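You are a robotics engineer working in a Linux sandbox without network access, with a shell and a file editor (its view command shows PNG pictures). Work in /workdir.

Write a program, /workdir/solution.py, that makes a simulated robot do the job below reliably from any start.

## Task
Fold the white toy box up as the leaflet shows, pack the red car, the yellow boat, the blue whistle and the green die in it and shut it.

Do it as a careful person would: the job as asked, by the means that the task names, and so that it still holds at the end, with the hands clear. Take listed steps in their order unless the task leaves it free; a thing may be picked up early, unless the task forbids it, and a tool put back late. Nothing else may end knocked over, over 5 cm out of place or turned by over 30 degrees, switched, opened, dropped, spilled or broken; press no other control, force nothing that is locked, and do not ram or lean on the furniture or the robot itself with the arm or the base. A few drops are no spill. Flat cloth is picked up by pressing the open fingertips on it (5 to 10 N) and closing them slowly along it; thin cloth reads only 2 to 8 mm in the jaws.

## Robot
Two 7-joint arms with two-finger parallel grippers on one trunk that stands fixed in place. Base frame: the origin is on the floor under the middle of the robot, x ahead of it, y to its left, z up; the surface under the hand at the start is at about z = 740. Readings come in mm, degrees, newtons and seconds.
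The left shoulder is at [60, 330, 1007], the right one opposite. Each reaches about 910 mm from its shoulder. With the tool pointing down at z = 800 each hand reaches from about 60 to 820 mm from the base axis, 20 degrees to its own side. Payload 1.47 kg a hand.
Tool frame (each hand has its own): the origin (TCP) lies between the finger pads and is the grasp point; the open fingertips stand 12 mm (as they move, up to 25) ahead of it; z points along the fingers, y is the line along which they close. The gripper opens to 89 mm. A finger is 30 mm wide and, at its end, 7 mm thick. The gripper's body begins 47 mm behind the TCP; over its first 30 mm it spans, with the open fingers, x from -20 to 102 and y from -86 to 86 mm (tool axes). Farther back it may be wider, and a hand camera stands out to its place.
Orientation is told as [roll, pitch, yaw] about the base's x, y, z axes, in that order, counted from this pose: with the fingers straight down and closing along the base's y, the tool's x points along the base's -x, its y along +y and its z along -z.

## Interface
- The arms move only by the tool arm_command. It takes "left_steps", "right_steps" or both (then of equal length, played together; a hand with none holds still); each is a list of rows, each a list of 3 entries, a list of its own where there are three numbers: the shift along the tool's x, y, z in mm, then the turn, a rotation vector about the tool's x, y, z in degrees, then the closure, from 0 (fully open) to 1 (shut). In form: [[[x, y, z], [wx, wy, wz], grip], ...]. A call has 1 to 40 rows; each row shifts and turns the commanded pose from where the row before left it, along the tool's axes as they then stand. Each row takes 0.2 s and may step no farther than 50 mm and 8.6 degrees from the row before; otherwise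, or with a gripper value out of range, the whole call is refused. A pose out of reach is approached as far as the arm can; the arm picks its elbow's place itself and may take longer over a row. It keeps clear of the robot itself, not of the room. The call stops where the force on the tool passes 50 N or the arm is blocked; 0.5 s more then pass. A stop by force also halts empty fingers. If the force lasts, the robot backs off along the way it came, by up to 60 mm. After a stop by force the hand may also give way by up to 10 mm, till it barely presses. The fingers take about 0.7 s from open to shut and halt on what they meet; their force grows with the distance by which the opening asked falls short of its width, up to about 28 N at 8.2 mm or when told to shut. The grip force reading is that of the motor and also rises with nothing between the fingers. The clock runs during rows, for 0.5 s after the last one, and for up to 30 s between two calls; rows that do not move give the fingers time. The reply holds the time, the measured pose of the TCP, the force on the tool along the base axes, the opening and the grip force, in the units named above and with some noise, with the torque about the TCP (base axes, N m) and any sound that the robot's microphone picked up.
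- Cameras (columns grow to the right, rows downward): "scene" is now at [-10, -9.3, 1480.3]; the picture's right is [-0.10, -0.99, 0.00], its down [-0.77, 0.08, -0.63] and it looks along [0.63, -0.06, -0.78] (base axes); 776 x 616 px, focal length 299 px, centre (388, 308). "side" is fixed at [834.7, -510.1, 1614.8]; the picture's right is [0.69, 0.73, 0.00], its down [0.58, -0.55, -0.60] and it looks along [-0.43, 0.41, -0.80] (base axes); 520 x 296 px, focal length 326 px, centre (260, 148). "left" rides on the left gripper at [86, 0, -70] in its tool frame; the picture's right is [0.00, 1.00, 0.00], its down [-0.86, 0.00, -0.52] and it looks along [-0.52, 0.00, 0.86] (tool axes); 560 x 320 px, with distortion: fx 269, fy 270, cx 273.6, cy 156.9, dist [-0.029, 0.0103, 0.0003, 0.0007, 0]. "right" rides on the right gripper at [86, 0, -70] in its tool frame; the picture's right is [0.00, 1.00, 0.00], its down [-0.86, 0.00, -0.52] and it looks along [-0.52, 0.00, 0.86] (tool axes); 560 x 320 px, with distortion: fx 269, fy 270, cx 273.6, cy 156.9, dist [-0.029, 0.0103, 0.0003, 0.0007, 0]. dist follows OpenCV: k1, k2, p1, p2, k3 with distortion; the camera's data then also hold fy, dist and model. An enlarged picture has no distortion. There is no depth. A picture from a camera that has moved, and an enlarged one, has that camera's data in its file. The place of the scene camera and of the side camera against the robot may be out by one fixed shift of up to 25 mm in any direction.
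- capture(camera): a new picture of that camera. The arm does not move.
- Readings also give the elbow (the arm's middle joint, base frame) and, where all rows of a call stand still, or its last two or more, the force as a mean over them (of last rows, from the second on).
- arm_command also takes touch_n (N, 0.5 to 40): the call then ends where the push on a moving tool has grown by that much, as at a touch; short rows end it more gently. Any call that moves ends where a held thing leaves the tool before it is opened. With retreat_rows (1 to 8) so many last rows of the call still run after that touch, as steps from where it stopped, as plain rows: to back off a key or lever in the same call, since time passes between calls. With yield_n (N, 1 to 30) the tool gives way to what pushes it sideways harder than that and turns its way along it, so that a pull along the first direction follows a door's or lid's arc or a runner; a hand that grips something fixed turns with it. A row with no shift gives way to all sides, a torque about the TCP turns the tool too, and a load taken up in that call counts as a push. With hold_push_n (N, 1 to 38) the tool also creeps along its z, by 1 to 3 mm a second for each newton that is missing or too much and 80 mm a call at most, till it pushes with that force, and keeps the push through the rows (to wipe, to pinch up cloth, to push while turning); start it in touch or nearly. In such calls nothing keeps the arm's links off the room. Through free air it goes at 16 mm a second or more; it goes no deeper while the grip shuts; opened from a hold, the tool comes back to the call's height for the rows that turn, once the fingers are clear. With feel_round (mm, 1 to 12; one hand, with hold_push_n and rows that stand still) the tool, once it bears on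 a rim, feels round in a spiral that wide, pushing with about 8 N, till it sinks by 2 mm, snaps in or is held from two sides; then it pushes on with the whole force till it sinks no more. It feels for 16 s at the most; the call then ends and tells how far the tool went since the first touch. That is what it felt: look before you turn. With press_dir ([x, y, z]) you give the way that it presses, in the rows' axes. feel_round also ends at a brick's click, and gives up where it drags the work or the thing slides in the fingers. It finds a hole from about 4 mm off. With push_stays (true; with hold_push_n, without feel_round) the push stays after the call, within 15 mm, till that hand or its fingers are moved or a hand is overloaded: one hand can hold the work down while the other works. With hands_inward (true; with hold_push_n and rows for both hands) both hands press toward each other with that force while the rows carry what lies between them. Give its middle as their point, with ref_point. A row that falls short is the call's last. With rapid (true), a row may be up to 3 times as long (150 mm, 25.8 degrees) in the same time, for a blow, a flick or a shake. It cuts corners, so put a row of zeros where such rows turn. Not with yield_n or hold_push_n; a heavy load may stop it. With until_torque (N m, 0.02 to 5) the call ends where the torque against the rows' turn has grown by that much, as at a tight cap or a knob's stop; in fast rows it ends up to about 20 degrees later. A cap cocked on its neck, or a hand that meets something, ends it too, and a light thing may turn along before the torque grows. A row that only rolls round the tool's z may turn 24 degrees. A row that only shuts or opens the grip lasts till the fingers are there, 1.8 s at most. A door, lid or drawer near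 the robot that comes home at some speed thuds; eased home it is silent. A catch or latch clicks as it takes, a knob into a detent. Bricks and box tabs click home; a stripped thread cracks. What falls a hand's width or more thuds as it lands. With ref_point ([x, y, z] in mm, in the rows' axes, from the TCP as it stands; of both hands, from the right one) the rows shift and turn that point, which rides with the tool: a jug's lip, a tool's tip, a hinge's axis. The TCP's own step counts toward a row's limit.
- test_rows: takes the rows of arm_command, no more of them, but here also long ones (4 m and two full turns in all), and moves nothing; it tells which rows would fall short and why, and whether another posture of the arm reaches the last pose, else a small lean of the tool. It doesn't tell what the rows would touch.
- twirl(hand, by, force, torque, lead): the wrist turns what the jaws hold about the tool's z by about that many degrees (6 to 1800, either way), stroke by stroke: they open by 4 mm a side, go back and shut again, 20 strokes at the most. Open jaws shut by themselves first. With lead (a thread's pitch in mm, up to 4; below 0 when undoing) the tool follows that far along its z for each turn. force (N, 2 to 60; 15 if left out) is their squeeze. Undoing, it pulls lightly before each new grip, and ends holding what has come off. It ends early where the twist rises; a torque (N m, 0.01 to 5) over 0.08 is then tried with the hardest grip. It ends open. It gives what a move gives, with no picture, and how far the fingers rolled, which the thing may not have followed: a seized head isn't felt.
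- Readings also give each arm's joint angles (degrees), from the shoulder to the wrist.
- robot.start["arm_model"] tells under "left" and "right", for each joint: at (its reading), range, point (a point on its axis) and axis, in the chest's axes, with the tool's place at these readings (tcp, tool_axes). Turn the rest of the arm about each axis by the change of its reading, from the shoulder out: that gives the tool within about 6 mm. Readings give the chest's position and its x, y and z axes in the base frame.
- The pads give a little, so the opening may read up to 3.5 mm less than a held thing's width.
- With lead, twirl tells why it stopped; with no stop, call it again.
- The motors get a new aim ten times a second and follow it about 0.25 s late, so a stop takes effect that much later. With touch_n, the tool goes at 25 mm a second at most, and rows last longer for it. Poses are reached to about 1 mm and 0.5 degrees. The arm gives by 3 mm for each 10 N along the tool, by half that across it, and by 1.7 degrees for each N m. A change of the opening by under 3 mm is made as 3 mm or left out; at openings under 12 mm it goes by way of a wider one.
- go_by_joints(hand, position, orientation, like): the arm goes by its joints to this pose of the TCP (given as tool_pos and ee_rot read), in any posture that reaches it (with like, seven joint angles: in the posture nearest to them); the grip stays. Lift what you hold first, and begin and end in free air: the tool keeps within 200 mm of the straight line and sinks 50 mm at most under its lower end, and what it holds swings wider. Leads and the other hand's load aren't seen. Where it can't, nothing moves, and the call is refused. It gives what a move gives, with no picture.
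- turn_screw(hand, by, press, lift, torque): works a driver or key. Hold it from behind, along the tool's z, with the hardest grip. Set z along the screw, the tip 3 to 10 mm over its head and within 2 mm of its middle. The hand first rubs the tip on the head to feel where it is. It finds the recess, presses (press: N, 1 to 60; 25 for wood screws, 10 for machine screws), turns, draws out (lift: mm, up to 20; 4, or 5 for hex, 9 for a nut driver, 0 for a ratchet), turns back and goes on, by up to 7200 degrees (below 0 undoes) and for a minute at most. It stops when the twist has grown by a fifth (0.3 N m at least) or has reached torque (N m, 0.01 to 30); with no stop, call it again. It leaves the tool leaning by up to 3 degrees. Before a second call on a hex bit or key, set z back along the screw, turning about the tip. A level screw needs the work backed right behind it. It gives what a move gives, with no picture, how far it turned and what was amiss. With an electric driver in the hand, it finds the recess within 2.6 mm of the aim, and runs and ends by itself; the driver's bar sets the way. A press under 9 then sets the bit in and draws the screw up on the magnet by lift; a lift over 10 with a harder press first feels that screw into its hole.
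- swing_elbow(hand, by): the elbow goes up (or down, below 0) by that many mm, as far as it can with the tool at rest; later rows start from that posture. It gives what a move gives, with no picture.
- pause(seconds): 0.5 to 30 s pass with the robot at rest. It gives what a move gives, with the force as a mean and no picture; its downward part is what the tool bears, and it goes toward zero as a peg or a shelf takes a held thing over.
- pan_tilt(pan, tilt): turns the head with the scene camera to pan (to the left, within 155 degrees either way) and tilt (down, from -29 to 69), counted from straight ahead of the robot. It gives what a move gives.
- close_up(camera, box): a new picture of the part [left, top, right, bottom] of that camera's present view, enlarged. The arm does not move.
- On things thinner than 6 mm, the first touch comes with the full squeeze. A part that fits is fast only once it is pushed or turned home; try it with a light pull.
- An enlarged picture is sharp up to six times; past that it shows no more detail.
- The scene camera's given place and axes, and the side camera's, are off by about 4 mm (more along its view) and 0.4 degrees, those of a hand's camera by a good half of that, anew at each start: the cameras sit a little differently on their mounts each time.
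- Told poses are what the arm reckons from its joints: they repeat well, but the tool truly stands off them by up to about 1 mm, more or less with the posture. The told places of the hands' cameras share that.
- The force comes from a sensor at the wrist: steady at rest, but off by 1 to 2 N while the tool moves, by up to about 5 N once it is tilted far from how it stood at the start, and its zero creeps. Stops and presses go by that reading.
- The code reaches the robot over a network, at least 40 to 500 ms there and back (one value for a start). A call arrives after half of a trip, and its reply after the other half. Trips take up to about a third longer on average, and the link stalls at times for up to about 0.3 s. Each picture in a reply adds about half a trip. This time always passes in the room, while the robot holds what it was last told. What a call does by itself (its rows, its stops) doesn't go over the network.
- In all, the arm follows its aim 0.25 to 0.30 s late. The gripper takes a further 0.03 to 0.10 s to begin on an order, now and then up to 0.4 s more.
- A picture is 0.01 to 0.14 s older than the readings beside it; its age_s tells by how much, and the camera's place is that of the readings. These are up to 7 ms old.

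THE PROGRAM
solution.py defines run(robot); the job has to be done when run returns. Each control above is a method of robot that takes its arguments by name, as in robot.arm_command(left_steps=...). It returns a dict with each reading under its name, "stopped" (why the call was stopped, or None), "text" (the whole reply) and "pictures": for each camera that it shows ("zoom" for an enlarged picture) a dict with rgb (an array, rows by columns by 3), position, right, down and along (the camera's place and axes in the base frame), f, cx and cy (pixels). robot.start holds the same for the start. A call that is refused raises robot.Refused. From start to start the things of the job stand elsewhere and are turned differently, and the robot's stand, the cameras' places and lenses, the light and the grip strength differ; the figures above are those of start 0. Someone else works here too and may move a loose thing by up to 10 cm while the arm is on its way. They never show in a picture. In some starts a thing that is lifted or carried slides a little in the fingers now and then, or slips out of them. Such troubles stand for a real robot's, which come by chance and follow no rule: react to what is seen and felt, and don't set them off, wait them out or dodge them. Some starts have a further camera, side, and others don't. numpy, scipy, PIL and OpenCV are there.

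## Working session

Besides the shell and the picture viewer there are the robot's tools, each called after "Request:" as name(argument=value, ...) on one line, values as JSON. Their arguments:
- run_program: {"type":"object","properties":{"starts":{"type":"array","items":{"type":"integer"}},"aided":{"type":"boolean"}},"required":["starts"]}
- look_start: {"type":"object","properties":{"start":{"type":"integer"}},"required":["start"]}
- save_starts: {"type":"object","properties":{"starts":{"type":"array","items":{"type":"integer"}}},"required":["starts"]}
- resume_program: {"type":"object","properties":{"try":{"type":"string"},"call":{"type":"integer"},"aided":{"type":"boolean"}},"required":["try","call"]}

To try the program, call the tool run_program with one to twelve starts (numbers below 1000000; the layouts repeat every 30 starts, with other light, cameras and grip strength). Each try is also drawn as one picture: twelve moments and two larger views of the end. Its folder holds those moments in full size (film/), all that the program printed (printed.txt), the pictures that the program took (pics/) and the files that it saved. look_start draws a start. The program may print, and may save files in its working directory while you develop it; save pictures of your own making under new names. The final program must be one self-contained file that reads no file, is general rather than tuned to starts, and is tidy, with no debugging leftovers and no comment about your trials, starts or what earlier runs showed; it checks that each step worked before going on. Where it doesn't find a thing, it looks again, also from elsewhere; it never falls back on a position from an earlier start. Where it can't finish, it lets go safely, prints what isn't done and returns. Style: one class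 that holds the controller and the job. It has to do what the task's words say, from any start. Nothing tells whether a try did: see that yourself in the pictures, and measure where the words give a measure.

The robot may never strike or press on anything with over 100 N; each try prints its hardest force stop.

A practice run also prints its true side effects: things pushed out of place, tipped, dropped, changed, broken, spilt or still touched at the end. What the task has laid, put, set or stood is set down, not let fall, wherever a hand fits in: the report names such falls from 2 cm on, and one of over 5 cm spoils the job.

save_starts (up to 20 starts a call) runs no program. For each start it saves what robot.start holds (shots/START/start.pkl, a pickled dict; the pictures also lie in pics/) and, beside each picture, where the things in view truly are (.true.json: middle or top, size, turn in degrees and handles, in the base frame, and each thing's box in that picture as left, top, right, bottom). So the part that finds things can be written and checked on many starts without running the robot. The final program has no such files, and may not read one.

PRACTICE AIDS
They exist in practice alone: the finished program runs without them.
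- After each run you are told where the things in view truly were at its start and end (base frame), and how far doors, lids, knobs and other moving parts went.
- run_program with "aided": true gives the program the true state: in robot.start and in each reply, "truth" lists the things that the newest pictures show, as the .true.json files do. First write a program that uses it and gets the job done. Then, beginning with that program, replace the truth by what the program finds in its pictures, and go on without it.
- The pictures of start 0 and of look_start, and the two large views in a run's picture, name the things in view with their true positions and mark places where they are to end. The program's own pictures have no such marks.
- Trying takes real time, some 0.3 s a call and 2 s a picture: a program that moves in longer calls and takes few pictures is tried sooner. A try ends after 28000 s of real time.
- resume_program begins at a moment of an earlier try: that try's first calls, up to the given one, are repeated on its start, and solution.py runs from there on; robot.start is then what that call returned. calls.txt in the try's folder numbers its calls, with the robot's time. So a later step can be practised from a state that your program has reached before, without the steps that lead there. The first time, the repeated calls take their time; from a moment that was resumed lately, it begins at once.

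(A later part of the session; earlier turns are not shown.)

```bash
cd /workdir && sed -n 760,1300p dev/job.py
```

```text
        level = self.table + height + hang
        way = [(tip - frame[:, 2] * (level - tip[2]) / -frame[2, 2], frame, 0.0)]
        stops = np.vstack([way[0][0], self.route(hand, way[0][0], goal), goal])
        stops[:, 2] = level
        runs = np.cumsum(np.linalg.norm(np.diff(stops, axis=0), axis=1) + 1)
        for stop, run in zip(stops[1:], runs):
            turned = self.between(hand, frame, tool_frame(camera), min(run / min(runs[-1], 120), 1))
            way.append((stop, self.within_reach(hand, stop, turned), 0.0))
        self.move(hand, *way, (goal + (20 + hang) * UP, way[-1][1], 0.0), speed=150)
        if self.state[hand + "_gripper_width"] < 10:
            raise Trouble("the toy slipped out")
        self.set_down(hand, goal[2])

    def set_down(self, hand, surface):
        self.shift(hand, UP * (surface - 1 - self.aimed(hand)[0][2]), speed=20, touch_n=4)
        self.jaws(hand, self.state[hand + "_gripper_width"] + 12)
        self.shift(hand, 85 * UP)

    def clear_away(self, name, crowding):
        """Move a toy that lies in the blank's way to the nearest free spot."""
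        def attempt():
            hand = self.pick(name)
            spots, here = self.grid[::3, ::3].reshape(-1, 3), self.toys[name][0]
            lacks = [90 - self.on_map(crowding, spots), 95 - self.on_map(self.room, spots), self.edge + 70 - spots[:, 0],
                     abs(np.linalg.norm((spots - SHOULDER[hand])[:, :2], axis=1) - 480) - 200]
            lacks += [85 - np.linalg.norm(spots - place, axis=1) for other, (place, _) in self.toys.items() if other != name]
            spot = spots[np.argmin(np.linalg.norm(spots - here, axis=1) + 30 * np.maximum(lacks, 0).sum(0))]
            self.carry(hand, spot, 40, self.aim[hand][1][:, 0])

        self.achieve("the %s is in the way" % name, attempt, lambda: self.on_map(crowding, self.find_toy(name)[0]) > 72, tries=6)

    def packed(self, name):
        """Whether a toy lies in the box, with room for the lid's wings and flap to go in beside it."""
        self.find_toy(name)
        offsets = self.footprint(name) - self.centre
        return abs(offsets @ self.across).max() < 80 and abs(offsets @ self.along - 6).max() < 67

    def pack(self, name):
        def attempt():
            self.locate()
            hand = self.pick(name)
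            # Turning the camera toward the arm's own side draws the elbow in; the other way would swing it out.
            side = np.sign(SHOULDER[hand][1])
            camera = [0, side if side * self.split(hand, self.aim[hand][1])[3] > -45 else -side]
            self.carry(hand, self.at(*TOYS[name][2], 1.6), 68, camera)

        self.achieve("the %s is not in the box" % name, attempt, lambda: self.packed(name), tries=6)

    # ------------------------------------------------------------ making room
    def work_place(self):
        """Where to fold: square to the robot, clear of the leaflet, the near wing well on or off the table."""
        y = -50 * np.sign(self.along[1])

        def cost(x):
            far_side = [(x + 138, y + b * np.sign(self.along[1])) for b in range(-140, 261, 20)]
            depth = x - self.edge
            return abs(x - 500) + 10 * max(95 - self.on_map(self.room, far_side).min(), 0) + 1000 * (depth < 96 or 116 < depth < 148)

        return {"x": min(np.arange(self.edge, self.edge + 300, 2), key=cost), "y": y, "yaw": 90 * np.sign(self.along[1])}

    def slide_way(self, goal):
        """The box's poses on the way to the goal."""
        change = {key: goal[key] - self.box[key] for key in POSE}
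        change["yaw"] = (change["yaw"] + 180) % 360 - 180
        return [{**self.box, **{key: self.box[key] + change[key] * share for key in POSE}} for share in np.linspace(0, 1, 9)]

    def make_room(self, goal):
        swept = np.bitwise_or.reduce([self.silhouette(model, 1e5 * UP, self.grid) for model in self.slide_way(goal)])
        crowding = 4 * cv2.distanceTransform(1 - swept, cv2.DIST_L2, 5)
        for name in TOYS:
            self.clear_away(name, crowding)

    def slide_box(self, tolerance=6):
        """Take the box by its near side wall and slide it to the work place."""
        goal = self.work_place()

        def attempt():
            self.make_room(goal)
            self.locate()
            hand, lean = self.front_hand, -4.0
            tip, frame = self.at(-86 - 20 * sin(lean), 0, 21), tool_frame(self.outward(hand), -self.across, lean)
            self.travel(hand, tip, frame, 36.0)
            self.pinch(hand)
            way = []
            for model in self.slide_way(goal)[1:]:
                spin = turn(UP, model["yaw"] - self.box["yaw"])
                way.append(([model["x"], model["y"], self.table] + spin @ (tip - self.centre), spin @ frame, 0.0))
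            self.move(hand, *way, speed=60)
            self.jaws(hand, 36.0)
            self.set_box(model)

        def done():
            self.locate()
            return np.linalg.norm(self.centre[:2] - [goal["x"], goal["y"]]) < tolerance and abs(self.along[0]) < 0.007 * tolerance

        self.achieve("the blank is not at the work place", attempt, done)

    # ------------------------------------------------------------ steps and their checks
    def recover(self, hand):
        """After a mishap: set down or release what is between the fingers and rise."""
        if hand in self.pressed:
            return self.let_up(hand)
        self.settle(hand)
        opening = self.state[hand + "_gripper_width"]
        if self.width[hand] < 1 and opening > 12:
            self.set_down(hand, self.table)
        elif self.tip(hand)[2] < self.table + 150:
            self.jaws(hand, max(opening, 12.0))
            self.shift(hand, -60 * self.aim[hand][1][:, 2], speed=80, loose=60)

    def let_go(self):
        for hand in sorted(HANDS, key=lambda hand: hand in self.pressed):
            for action in (self.recover, self.withdraw):
                try:
                    action(hand)
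                except Trouble as trouble:
                    print("While letting go:", trouble)

    def achieve(self, shortfall, attempt, done, tries=4):
        """Repeat an attempt till the look that follows it shows the step done."""
        for _ in range(tries):
            if done():
                return
            try:
                attempt()
            except Trouble as trouble:
                print("Trying again:", trouble)
                self.let_go()
            for hand in sorted(HANDS, key=lambda hand: hand in self.pressed):
                self.withdraw(hand)
        if not done():
            raise Trouble(shortfall)

    def crease(self, least, attempt, *names, loose=()):
        """Fold till these panels stand at the `least` angle or more; the `loose` ones may move with them."""
        def done():
            self.locate(*names, *loose)
            return min(self.box[name] for name in names) >= least

        self.achieve("the %s will not stay up" % " or ".join(names), attempt, done, tries=5)

    # ------------------------------------------------------------ folding moves
    def yielding(self, hand, place):
        """The shift of the aim that adds one newton of downward push, and no sideways one."""
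        arm = place - SHOULDER[hand]
        reach = np.linalg.norm(arm[:2])
        return -UP * 0.15 + 1.5e-6 * reach * (arm[2] * np.r_[arm[:2], 0] / reach - reach * UP)

    def press(self, hand, newtons):
        """Press straight down from just above a surface; returns the shift of the aim."""
        idle, tip = self.force(hand)[2], self.aimed(hand)[0]
        step = self.yielding(hand, tip)
        self.move(hand, (tip - 3 * UP, *self.aimed(hand)[1:]),
                  (tip - 3 * UP + step * newtons, *self.aimed(hand)[1:]), speed=30, loose=45)
        for _ in range(2):
            missing = newtons - (self.force(hand)[2] - idle)
            if abs(missing) > 2 + 0.05 * newtons:
                self.shift(hand, step * np.clip(missing, -12, 12), speed=30, loose=45)
        return self.aimed(hand)[0] - tip

    def hold_down(self, hand, a, b, lean=25.0, newtons=36.0):
        """Pin the box with a fingertip, and see that it still lies where it was seen."""
        for _ in range(3):
            before, tip = self.centre, self.at(a, b, 5 + 7 * sin(lean))
            self.travel(hand, tip, self.within_reach(hand, tip, tool_frame(self.across, self.outward(hand), lean)), 0.0)
            self.pressed[hand] = self.press(hand, newtons)
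            self.locate()
            if hand in self.pressed and np.linalg.norm(self.centre - before) < 8:
                return
            self.withdraw(hand)
        raise Trouble("the box does not lie still")

    def pinch(self, hand):
        if self.jaws(hand, 0.0) < 0.8:
            raise Trouble("the fingers missed the card")

    def let_up(self, hand):
        tip, frame, width = self.aimed(hand)
        tip = tip - self.pressed.pop(hand)
        self.move(hand, (tip, frame, width), (tip + 15 * UP, frame, width), speed=60, loose=40)
        self.settle(hand)

    def lift_edge(self, hand, crease, inward, length, frame, angle):
        """Push on the free edge of a low panel and rise with it, so that it buckles up to about 43 degrees."""
        start = crease - inward * (length * cos(angle) + FINGER + 4) + max(length * sin(angle) - 7, 3) * UP
        self.travel(hand, start, frame, 0.0)
        for _ in range(4):
            idle = self.force(hand)
            if angle < 10:
                self.press(hand, 3)
            for _ in range(12):
                missing = PRY + (self.force(hand) - idle) @ inward
                if missing < 1:
                    break
                self.shift(hand, inward * min(0.3 * missing + 0.4, 2.5), speed=30, loose=40)
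            if self.ride_up(hand, inward, length, idle, self.tip(hand)[2] - (start[2] - self.table - 3)):
                return
            self.settle(hand)
            self.move(hand, (np.r_[start[:2], self.tip(hand)[2] + 4] - inward * 3, frame, 0.0),
                      (start + 4 * UP, frame, 0.0), (start, frame, 0.0), speed=80)
        raise Trouble("a panel keeps slipping off the finger")

    def ride_up(self, hand, inward, length, idle, ground):
        """Follow the arc of a panel's edge with a steady push. False if the edge slips off."""
        while True:
            force, height = self.force(hand) - idle, max(self.tip(hand)[2] - ground, 0)
            if height > 0.62 * length:
                return -force @ inward > 1.5
            if -force @ inward < 2:
                return False
            heights = height + (np.linspace(0, min(9, 0.68 * length - height), 5) if height > 1 else np.array([0, 2.5]))
            runs = np.sqrt(length ** 2 - height ** 2) - np.sqrt(length ** 2 - heights ** 2)
            firmer = np.clip(0.3 * (PRY * (1 - height / length) + force @ inward), -1.5, 1.5) + (0.2 * force[2] * inward[0] if height <= 1 else 0)
            tip, frame, width = self.aimed(hand)
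            self.move(hand, *[(tip + (z - height) * UP + (run + firmer) * inward, frame, width)
                              for z, run in zip(heights[1:], runs[1:])], speed=30, loose=40)

    def pry(self, hand, crease, inward, length, camera, angle):
        """Raise a low panel past upright."""
        frame = tool_frame(camera)
        self.lift_edge(hand, crease, inward, length, frame, angle)
        self.move(hand, *[(crease - inward * (FINGER + length * cos(t)) + UP * (length * sin(t) - 5), frame, 0.0)
                          for t in (58, 70, 82, 94, 104)], speed=50, loose=15)
        self.move(hand, (crease - inward * (0.45 * length + FINGER) + UP * (length - 8), frame, 0.0),
                  (crease - inward * (length + FINGER) + UP * 0.65 * length, frame, 0.0), speed=100, loose=15)
        self.settle(hand)

    def overfold(self, hand, hinge, inward, length, camera, angle, seconds):
        """Sweep a raised panel over to `angle` and hold it there, so that it stays upright."""
        frame = tool_frame(camera)
        radius = length - 12

        def touching(t, r):
            return hinge - inward * (r * cos(t) + sin(t) + FINGER) + UP * (1 + r * sin(t) - cos(t)), frame, 0.0

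        start = (hinge - inward * (length + FINGER) + UP * 0.35 * length, frame, 0.0)
        arc = [(hinge - inward * (FINGER + 7) + UP * (radius - 12), frame, 0.0), touching(115, radius - 7)]
        arc += [touching(t, radius) for t in np.linspace(132, angle, 3)]
        self.move(hand, start, *arc, speed=60, loose=15)
        self.wait(seconds)
        self.move(hand, *arc[-2::-1], start, speed=80)

    def fold_panel(self, hand, now, crease, inward, length, camera, angle, seconds=8):
        """Fold a panel that stands at `now` degrees, by way of `angle`, so that it stays upright."""
        if now < 40:
            self.pry(hand, crease, inward, length, camera, now)
        else:
            self.travel(hand, crease - inward * (length + FINGER) + UP * 0.35 * length, tool_frame(camera), 0.0)
        self.overfold(hand, crease, inward, length, camera, angle + 5 * (now > 70), seconds)

    def fold_side(self, side):
        name, sign = side + " side", SIDES[side]

        def attempt():
            holder = HANDS[int(self.across[1] < 0)] if side == "near" else self.lid_hand
            worker, end = HANDS[holder == "left"], self.outward(holder) @ self.along
            if -8 < self.at(sign * 138.3, -20 * end)[0] - self.edge < 15 and self.box[name] < 10:
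                self.hold_down(holder, 0, 50, lean=0, newtons=10)
                self.push(holder, -UP, 10, [np.array([-4.0, 0, 0])] * 9)
                self.pressed[holder] = np.zeros(3)
                return self.set_box({**self.box, "x": self.box["x"] - 26})
            self.hold_down(holder, -sign * 50, 40 * end)
            self.fold_panel(worker, self.box[name], self.at(sign * 86, -20 * end), -sign * self.across, 52.3, self.across, 152)
            self.box.update(zip(family(name), (88.0, -12.0, -12.0)))

        self.crease(82, attempt, name, loose=family(name)[1:])

    def fold_ear(self, hand, side, end, now):
        """Sweep an ear that stands at `now` degrees in about its upright crease and hold it there."""
        frame = tool_frame(self.across)

        def touching(t):
            a, b = 86 - 38 * sin(t) + 16 * cos(t), 69.7 + 38 * cos(t) + 16 * sin(t)
            return self.at(side * a, end * b, 14), frame, 0.0

        self.travel(hand, *touching(min(now - 20, -30)))
        self.move(hand, *[touching(t) for t in np.linspace(-10, 153 if now < 70 else 160, 12)], speed=70)
        self.wait(8)
        self.move(hand, *[touching(t) for t in (125, 105, 85, 62)], speed=100)
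        self.shift(hand, 60 * UP)

    def fold_ears(self, which, end):
        holder, worker = (self.front_hand, self.lid_hand)[::end]
        ears = {"%s %s ear" % (side, which): sign for side, sign in SIDES.items()}

        def attempt():
            self.hold_down(holder, 0, -end * 45, lean=20, newtons=12)
            for name, sign in ears.items():
                if self.box[name] < 86:
                    self.fold_ear(worker, sign, end, self.box[name])
                    self.box[name] = 90.0

        self.crease(85, attempt, *ears)

    def front_point(self, out, z):
        return self.at(0, -72 - out, z)

    def raise_front(self):
        """Stand the inner wall up, pinch it and carry it over the front crease, which raises the front wall."""
        hand = self.front_hand
        self.fold_panel(hand, self.box["wall top"] + self.box["inner wall"], self.front_point(54, 0), self.along, 54, -self.along, 140, 2)
        self.box.update({"wall top": 45.0, "inner wall": 45.0})
        frame = tool_frame(self.across)
        self.travel(hand, self.front_point(58, 26), frame, 44.0)
        self.move(hand, (self.front_point(55, 26), frame, 0.0), speed=60)
        self.move(hand, *[(self.front_point(55 * cos(t), 23 + 55.5 * sin(t)), frame, 0.0) for t in range(10, 91, 10)], speed=40, loose=15)
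        self.wait(5)
        self.move(hand, *[(self.front_point(55 * cos(t), 23 + 55.5 * sin(t)), frame, 0.0) for t in (80, 70, 60)], speed=60, loose=15)
        self.jaws(hand, 40.0)
        self.shift(hand, 45 * UP)

    def roll_over(self):
        hand = self.front_hand

        def straddle(out, z, lean, width):
            frame = tool_frame(self.across, -self.along, lean)
            gap = frame[:, 1] * np.sign(frame[:, 1] @ -self.along)
            return self.front_point(out, z) + 20 * self.across + gap * width / 2, frame, width

        self.travel(hand, *straddle(75, 72, 0, 40))
        self.move(hand, *[straddle(*p) for p in [(10, 72, 15, 40), (-15, 68, 25, 40), (-30, 60, 25, 37), (-32, 52, 22, 37)]], speed=40)
        for p in [(-31.5, 45, 16, 37), (-31, 38, 10, 33.5), (-30, 30, 5, 33.5), (-28, 22, 0, 30), (-24, 17, 0, 26)]:
            self.move(hand, straddle(*p), speed=40, loose=25)
        self.withdraw(self.lid_hand)
        for p in [(-18, 15, 0, 20), (-10, 16, 0, 14)]:
            self.move(hand, straddle(*p), speed=30, loose=25)

    def lock_front(self):
        """With the double wall between the fingers, press on its top with the palm till the tabs click home."""
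        hand = self.front_hand
        frame = tool_frame(self.across, -self.across, 45)
        self.move(hand, (self.at(25, -69.5, 32), frame, 14.0), speed=50)
        self.move(hand, (self.at(25, -69.5, 21), frame, 14.0), speed=30, loose=15)
        for width, newtons in [(5, 12), (5, 36), (9, 38), (16, 4), (0, 4), (4, 20), (7, 38), (10, 38)]:
            self.width[hand] = width
            self.push(hand, -UP, newtons, [np.zeros(3)] * 14)
            if self.clicks >= 2:
                break
        self.width[hand] = 22.0
        self.push(hand, -UP, 30, [np.zeros(3)] * 8)
        self.shift(hand, 50 * UP, loose=40)

    def fold_front(self):
        walls = ("front wall", "wall top", "inner wall")
        self.clicks = 0

        def attempt():
            self.hold_down(self.lid_hand, 0, 48)
            if self.box["front wall"] < 35:
                self.raise_front()
            self.box.update(zip(walls, (52.0, 50.0, 50.0)))
            self.roll_over()
            self.box.update(dict.fromkeys(family("floor")[1:], 89.5))
            self.lock_front()

        def done():
            self.locate(*walls, guesses=[(90, 90, 90)] if self.clicks >= 2 else [(0, 0, 0), (0, 40, 40), (52, 50, 50), (90, 90, 90)])
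            return self.clicks >= 2

        self.achieve("the front wall's tabs have not clicked into their slots", attempt, done)

    def swing_tray(self, *angles):
        """Take the tray by its near wall and turn it about the back crease through these angles."""
        hand = self.lid_hand

        def swung(t, width, back=0.0):
            spin = turn(np.cross(UP, self.along), t)
            frame = spin @ tool_frame(-self.along, -self.along, 25)
            return self.at(-86, 72, 0.8) + spin @ (UP * 27 - self.along * 82) - back * frame[:, 2], frame, width

        now = self.box["floor"]
        self.travel(hand, *swung(now, 30.0, 55))
        self.move(hand, swung(now, 30.0), speed=80)
        self.pinch(hand)
        for angle in angles:
            self.move(hand, *[swung(t, 0.0) for t in np.linspace(now, angle, int(abs(angle - now) / 8) + 2)[1:]], speed=50, loose=15)
            if self.state[hand + "_gripper_width"] < 0.8:
                raise Trouble("the tray slipped out of the fingers")
            now = angle
            self.tuck_elbow(hand)
            if angle >= 90:
                self.wait(12)
        self.jaws(hand, 24.0)
        self.move(hand, swung(now, 24.0, 60))

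    def fold_back(self):
        """Fold the back crease. The tray is the part that rises, so the lid's flaps stay on the table to be pried up."""
        self.slide_box(10)

        def attempt():
            self.swing_tray(50, 60, 70, 80, 91, 42)
            self.box.update({"floor": 44.0, "back wall": 0.0})

        def done():
            self.locate("floor", "back wall")
            return self.box["floor"] > 30 and self.box["back wall"] < 4

        self.achieve("the back crease does not stay folded", attempt, done)

    def fold_wing(self, side):
        name, sign = side + " wing", SIDES[side]

        def attempt():
            self.hold_down(self.front_hand, -sign * 45, 168, lean=20)
            self.fold_panel(self.lid_hand, self.box[name], self.at(sign * 82.5, 212), -sign * self.across, 45, self.across, 155)
            self.box[name] = 91.0

        self.crease(88, attempt, name)

    def fold_flap(self):
        """The flap is left a little short of square: pressing on the front wall, it is what holds the lid down."""
        def attempt():
            self.hold_down(self.front_hand, 0, 164, lean=20)
            self.fold_panel(self.lid_hand, self.box["flap"], self.at(0, 261.1), -self.along, 44.4, self.along, 138)
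            self.box["flap"] = 81.0

        self.crease(76, attempt, "flap")

    def stand_tray(self):
        """Lower the tray onto the table, which raises the lid."""
        def attempt():
            self.swing_tray(0)
            self.box.update({"back wall": self.box["floor"] - 5, "floor": 0.0})

        def done():
            self.locate("floor", "back wall")
            return self.box["floor"] < 5

        self.achieve("the tray does not stand on the table", attempt, done)

    def pushing_lid(self, wall, lid, radius):
        """Pose of the finger behind the lid, `radius` from its crease, with the back wall and the lid at these angles."""
        t = wall + lid
        frame = tool_frame(self.along, self.along, np.clip((180 - t) / 2, 0, 20))
        out, normal = self.along * cos(t) + UP * sin(t), self.along * sin(t) - UP * cos(t)
        hinge = self.at(0, 72 + 52.1 * cos(wall), 0.8 + 52.1 * sin(wall))
        corner = hinge + 137 * out + (137 - radius) * frame[:, 2] if t < 70 else hinge + radius * out
        return corner + 0.8 * normal + FINGER * frame[:, 0] - 20 * self.across, frame, 0.0

    def shut_lid(self):
        """Swing the lid over while a fingertip on the front wall holds the box and guides the flap in; then press it home."""
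        worker, holder = self.lid_hand, self.front_hand
        wall, lid = self.box["back wall"], self.box["lid"]
        if lid < 20:
            way = [(t, 0, 112) for t in range(20, 81, 15)] + [(90, t, 112) for t in range(5, 51, 15)]
        else:
            # A lid that is already bent is pushed low down, so that the back wall stands up before the wings come down.
            way = [(wall - 10, lid, 35), (70, 35, 30), (90, 30, 30), (90, 42, 60), (90, 52, 95)]
        way += [(90, t, 112) for t in range(56, 81, 6)]
        frame = tool_frame(-self.along, -self.along, 20)
        self.travel(holder, self.at(20, -61.5, 60) + FINGER * frame[:, 0], frame, 0.0)
        self.pressed[holder] = self.press(holder, 20)
        tip, frame, width = self.pushing_lid(*way[0])
        self.travel(worker, tip + 25 * self.along, frame, width)
        self.move(worker, *[self.pushing_lid(*state) for state in way], speed=70)
        self.withdraw(holder)
        self.move(worker, self.pushing_lid(90, 85, 118), self.pushing_lid(90, 89, 128), speed=30)
        self.press_lid()

    def press_lid(self):
        """From just over the lid's front edge, press till the flap is in to its end."""
        hand = self.lid_hand
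        self.shift(hand, (self.table + 46.5 - self.aimed(hand)[0][2]) * UP, speed=20, loose=12)
        self.wait(15)
        self.shift(hand, 25 * UP, speed=20)
        self.wait(5)

    def shut(self):
        def attempt():
            if self.lid_gap() > 15:
                return self.shut_lid()
            self.travel(self.lid_hand, self.at(0, -52, 75), tool_frame(self.across), 0.0)
            self.press_lid()

        def done():
            self.locate("back wall", "lid", guesses=[(wall, lid) for wall in (10, 22, 29, 36, 43, 50, 88) for lid in range(0, 94, 4)])
            return self.lid_gap() < 4

        self.achieve("the lid is not shut", attempt, done)

    def lid_gap(self):
        """How far the lid's front edge stands above the front wall."""
        if self.box["back wall"] < 75:
            return np.inf
        return 52.1 * (sin(self.box["back wall"]) - 1) + 137 * sin(self.box["back wall"] + self.box["lid"])

    # ------------------------------------------------------------ the job
    def place_blank(self):
        self.make_room(self.work_place())
        self.fold_side("near")
        self.slide_box()

    def steps(self):
        return [("find the blank and the toys", self.survey),
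                ("fold up the near side", self.place_blank),
                ("fold up the far side", lambda: self.fold_side("far")),
                ("fold in the front ears", lambda: self.fold_ears("front", -1)),
                ("fold in the back ears", lambda: self.fold_ears("back", 1)),
                ("fold and lock the front wall", self.fold_front),
                ("fold up the back wall and lid", self.fold_back),
                ("fold the lid's flap", self.fold_flap),
                *[("fold the %s wing" % side, lambda side=side: self.fold_wing(side)) for side in SIDES],
                ("stand the box on its floor", self.stand_tray),
                *[("pack the " + name, lambda name=name: self.pack(name)) for name in TOYS],
                ("see that all toys are still in the box", lambda: [self.pack(name) for name in TOYS]),
                ("shut the lid", self.shut)]

    def run(self):
        steps, setbacks = self.steps(), 0
        while steps and setbacks < 3:
            try:
                steps[0][1]()
                steps.pop(0)
            except Trouble as trouble:
                print("Could not %s: %s" % (steps[0][0], trouble))
                setbacks += 1
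                self.let_go()
        print("Not done: " + "; ".join(name for name, _ in steps) if steps else "The box is folded, packed and shut.")
```

```bash
cd /workdir && cat dev/aid.py mk2.sh mk3.sh show.sh sum.sh; ls runs | tail -12; cat /tmp/ed.py
```

```text
np.set_printoptions(precision=1, suppress=True, linewidth=220)
SHORT={'right side':'Rs','left side':'Ls','front wall':'fw','wall top':'top','inner wall':'in','back wall':'bw','lid':'lid','lid flap':'flap','left lid wing':'Lw','right lid wing':'Rw','left front ear':'Lfe','right front ear':'Rfe','left back ear':'Lbe','right back ear':'Rbe'}
MINE={'floor':'tilt','front wall':'fw','wall top':'top','inner wall':'in','back wall':'bw','lid':'lid','flap':'flap','near side':'ns','far side':'fs','near front ear':'nfe','far front ear':'ffe','near back ear':'nbe','far back ear':'fbe','near wing':'nw','far wing':'fw_'}
KEEP=('table','mount','gains','toys','box','edge','clicks','aim','width','pressed')
import pickle,base64,zlib,os
class Aid(Job):
    """dev: the job with a log; the truth is only printed, never used"""
    def __init__(s,robot):
        s.T={}; s.n=0; s.shown={}; s.sup=0
        super().__init__(robot); s.note(robot.start)
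    def note(s,r):
        for t in r.get('truth') or []: s.T[t['name'].replace('white toy box ','')]=t
    def call(s,control,**a):
        r=super().call(control,**a); s.n+=1; s.note(r)
        extra=[(k[:40],str(r[k])[:120]) for k in r if k not in ('stopped','text','truth','pictures','clock','chest position','chest axes','head pan, tilt') and not k.startswith(('left_','right_')) and 'joints allow' not in k and not k.startswith('stop')]
        hs=[h for h in HANDS if h+'_steps' in a or a.get('hand')==h]
        txt=''
        for h in hs:
            t=s.tip(h)
            if hasattr(s,'centre'): t=np.array([(t-s.centre)@v for v in (s.across,s.along,UP)])
            txt+=' %s%s w%.1f e%.0f'%(h[0],t,s.state[h+'_gripper_width'],abs(s.state[h+'_elbow'][1]))
        ch={SHORT[k]:t['now'] for k,t in s.T.items() if 'now' in t and abs(t['now']-s.shown.get(k,0))>.9}
        for k,t in s.T.items():
            if 'now' in t and SHORT[k] in ch: s.shown[k]=t['now']
        b=s.T.get('white toy box'); bt=''
        if b and (b['centre'],b['yaw'],b['tilt'])!=s.shown.get('box'): s.shown['box']=(b['centre'],b['yaw'],b['tilt']); bt='box%s %.0f/%.0f'%(np.array(b['centre']).astype(int),b['yaw'],b['tilt'])
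        if control not in('capture','close_up') or ch or bt:
            print('%d %.0fs%s%s L%s R%s'%(s.n,s.state['clock'],'' if control=='arm_command' else ' '+control,txt,s.force('left').round().astype(int),s.force('right').round().astype(int)),' '.join('%s=%.0f'%kv for kv in ch.items()),bt,(r.get('stopped') or '')[:70],extra or '')
        return r
    def angles(s):
        print('ANGLES',' '.join('%s=%.1f'%(SHORT[k],s.T[k]['now']) for k in SHORT if k in s.T))
    def support(s,picture,model):
        v=super().support(picture,model)
        if 1:
            b=s.T.get('white toy box'); err=''
            if b and model['floor']<5: err='err%s'%np.array([model['x']-b['centre'][0],model['y']-b['centre'][1],(model['yaw']-90-b['yaw']+180)%360-180])
            print('  SEE %d %s %.2f'%(s.n,picture['camera'],v),np.array([model[k] for k in POSE]),err,' '.join('%s=%.0f'%(MINE[k],model[k]) for k in PANELS if abs(model[k])>2))
            im=picture['rgb'].copy(); e=s.edges(picture,model,1.5)
            for q,w in zip(e['pixel'],e['strength']): cv2.circle(im,tuple(((q-.5)*16).astype(int)),24,(0,200,0) if w>.5 else (255,0,0),-1,cv2.LINE_AA,4)
            cv2.imwrite('fit%03d.jpg'%s.n,im[:,:,::-1])
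        return v
    def sighting(s,picture,name,near,radius):
        bl=s.toy_blobs(picture,name,near[:2]-radius,near[:2]+radius,1.0); t=s.T.get(name)
        if bl: print('  TOY %d %s %s misfit %s'%(s.n,picture['camera'],name,' '.join('%.2f'%b[0] for b in bl[:2])),bl[0][1][:2],'' if not t else 'err%s'%np.r_[bl[0][1][:2]-t['centre'][:2],(heading(bl[0][2])-t['yaw']+90)%180-90])
        else: print('  TOY none',name)
        return super().sighting(picture,name,near,radius)
    def save(s,i):
        d={k:v for k,v in s.__dict__.items() if k not in('robot','state','T','shown','n','span') and not k.startswith('rim')}
        d['overview']={k:(v*0 if k in('rgb','white') else v) for k,v in s.overview.items()}
        d['grid']=None; d['room']=s.room.clip(0,250).astype(np.uint8)
        open('state%02d.txt'%i,'w').write(base64.b64encode(zlib.compress(pickle.dumps(d))).decode())
    def load(s,text):
        s.__dict__.update(pickle.loads(zlib.decompress(base64.b64decode(text)))); s.grid=s.ground((100,-700),(1100,700),4.0); s.room=s.room.astype(np.float32); s.seen=dict(s.box)
    def steps(s):
        def wrap(i,name,step):
            def go():
                print('STEP %d at call %d, %.0fs: %s'%(i,s.n,s.state['clock'],name),flush=True); step(); s.save(i+1)
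                if i==0:
                    print('  table %.1f edge %.0f mount'%(s.table,s.edge),np.array([s.mount[k] for k in MOUNT]),'goal',s.work_place())
                    cv2.imwrite('room.png',s.room.clip(0,255).astype(np.uint8)[::-1,::-1])
            return name,go
        return [wrap(i,*st) for i,st in enumerate(super().steps()) if s.span[0]<=i<=s.span[1]]
    def play(s,first=0,last=99):
        s.span=(first,last); s.run()


def staged(robot,body):
    """dev: log to a file so that the reply stays short"""
    import contextlib,traceback
    with open('log.txt','w') as f, contextlib.redirect_stdout(f):
        j=Aid(robot)
        try: body(j)
        except Exception:
            print(traceback.format_exc()[-700:])
            try: j.box_picture(j.box)
            except Exception: pass
        j.angles()
    print(''.join(open('log.txt').readlines()[-2:]))
def run(robot): staged(robot,body)
#!/bin/bash
cat /workdir/dev/job.py /workdir/dev/aid.py - > /workdir/solution.py
python3 -m py_compile /workdir/solution.py
#!/bin/bash
# mk3.sh runs/DIR NN  <<body : like mk2.sh, with the saved state of step NN as STATE
( cat /workdir/dev/job.py /workdir/dev/aid.py; echo "STATE='$(cat /workdir/$1/state$2.txt)'"; cat - ) > /workdir/solution.py
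python3 -m py_compile /workdir/solution.py
#!/bin/bash
# show.sh RUNDIR from to: the log between two calls
awk -v a=$2 -v b=$3 '/^[0-9]+ /{n=$1} n>=a && n<=b' /workdir/runs/$1/log.txt | sed 's/ L\[[-01 ]*\]//; s/ R\[[-01 ]*\]//; s/\[(.*times; it has.*//; s/  */ /g; s/stopped in row/stop/' | cut -c1-${4:-140}
#!/bin/bash
# sum.sh RUNDIR-PREFIX: mishaps, with the step and log line at which they came
for d in /workdir/runs/$1*; do echo "== $(basename $d)"; awk '/^STEP/{st=$2} /^[0-9]+ /{n=$1} /Trying|Could not|While let|Not done|Error|  table |The box is/{print "s" st " c" n ": " $0}' $d/log.txt | cut -c1-${2:-150}; done
061_start7
061_start8
061_start9
062_start13
063_start10
063_start11
063_start12
063_start13
063_start17
063_start3
063_start7
063_start8
s=open('/workdir/dev/job.py').read()
def rep(a,b,n=1):
    global s
    assert s.count(a)==n,(s.count(a),a)
    s=s.replace(a,b)
def cut(start,end,new):
    global s
    i=s.index(start); k=s.index(end,i); assert s.count(start)==1,start
    s=s[:i]+new+s[k:]
def save(): open('/workdir/dev/job.py','w').write(s)
```

```bash
cd /workdir && ./show.sh 063_start17 478 500 260 | sed "s/\[('hardest.*//; s/ns=.*//"
```

```text
489 838s go_by_joints r[ 19.6 -75.5 232.8] w35.7 e316 
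490 841s r[ 20.6 -75.6 54.3] w0.0 e310 
491 842s r[ 21.2 -75.7 51.8] w0.0 e311 R[-4 0 18] 
492 845s go_by_joints l[-20. 280. 232.8] w31.9 e332 R[-4 0 18] box[512 -54 741] -1/0 
493 847s l[-20.4 281.6 35.7] w0.0 e316 R[-4 0 18] 
494 855s l[-20.2 -21.4 70.9] w0.0 e209 flap=8 lid=82 box[486 -22 741] 13/0 
495 856s r[ 21.2 -75.5 70.5] w0.0 e311 flap=-21 
496 858s r[ 21.3 -76.3 232.5] w0.0 e316 flap=-4 box[486 -23 741] 13/0 
497 861s go_by_joints r[-106.4 -261.1 280.3] w0.0 e335 
498 862s l[-20.1 -40.6 56.4] w0.0 e185 L[0 1 3] flap=1 lid=89 box[486 -24 741] 13/0 
499 864s l[-18.8 -42.1 56.5] w0.0 e185 L[ 0 5 17] flap=-2 box[486 -24 743] 13/2 
500 879s pause L[-1 3 15] flap=-0 box[486 -25 742] 13/1 
```

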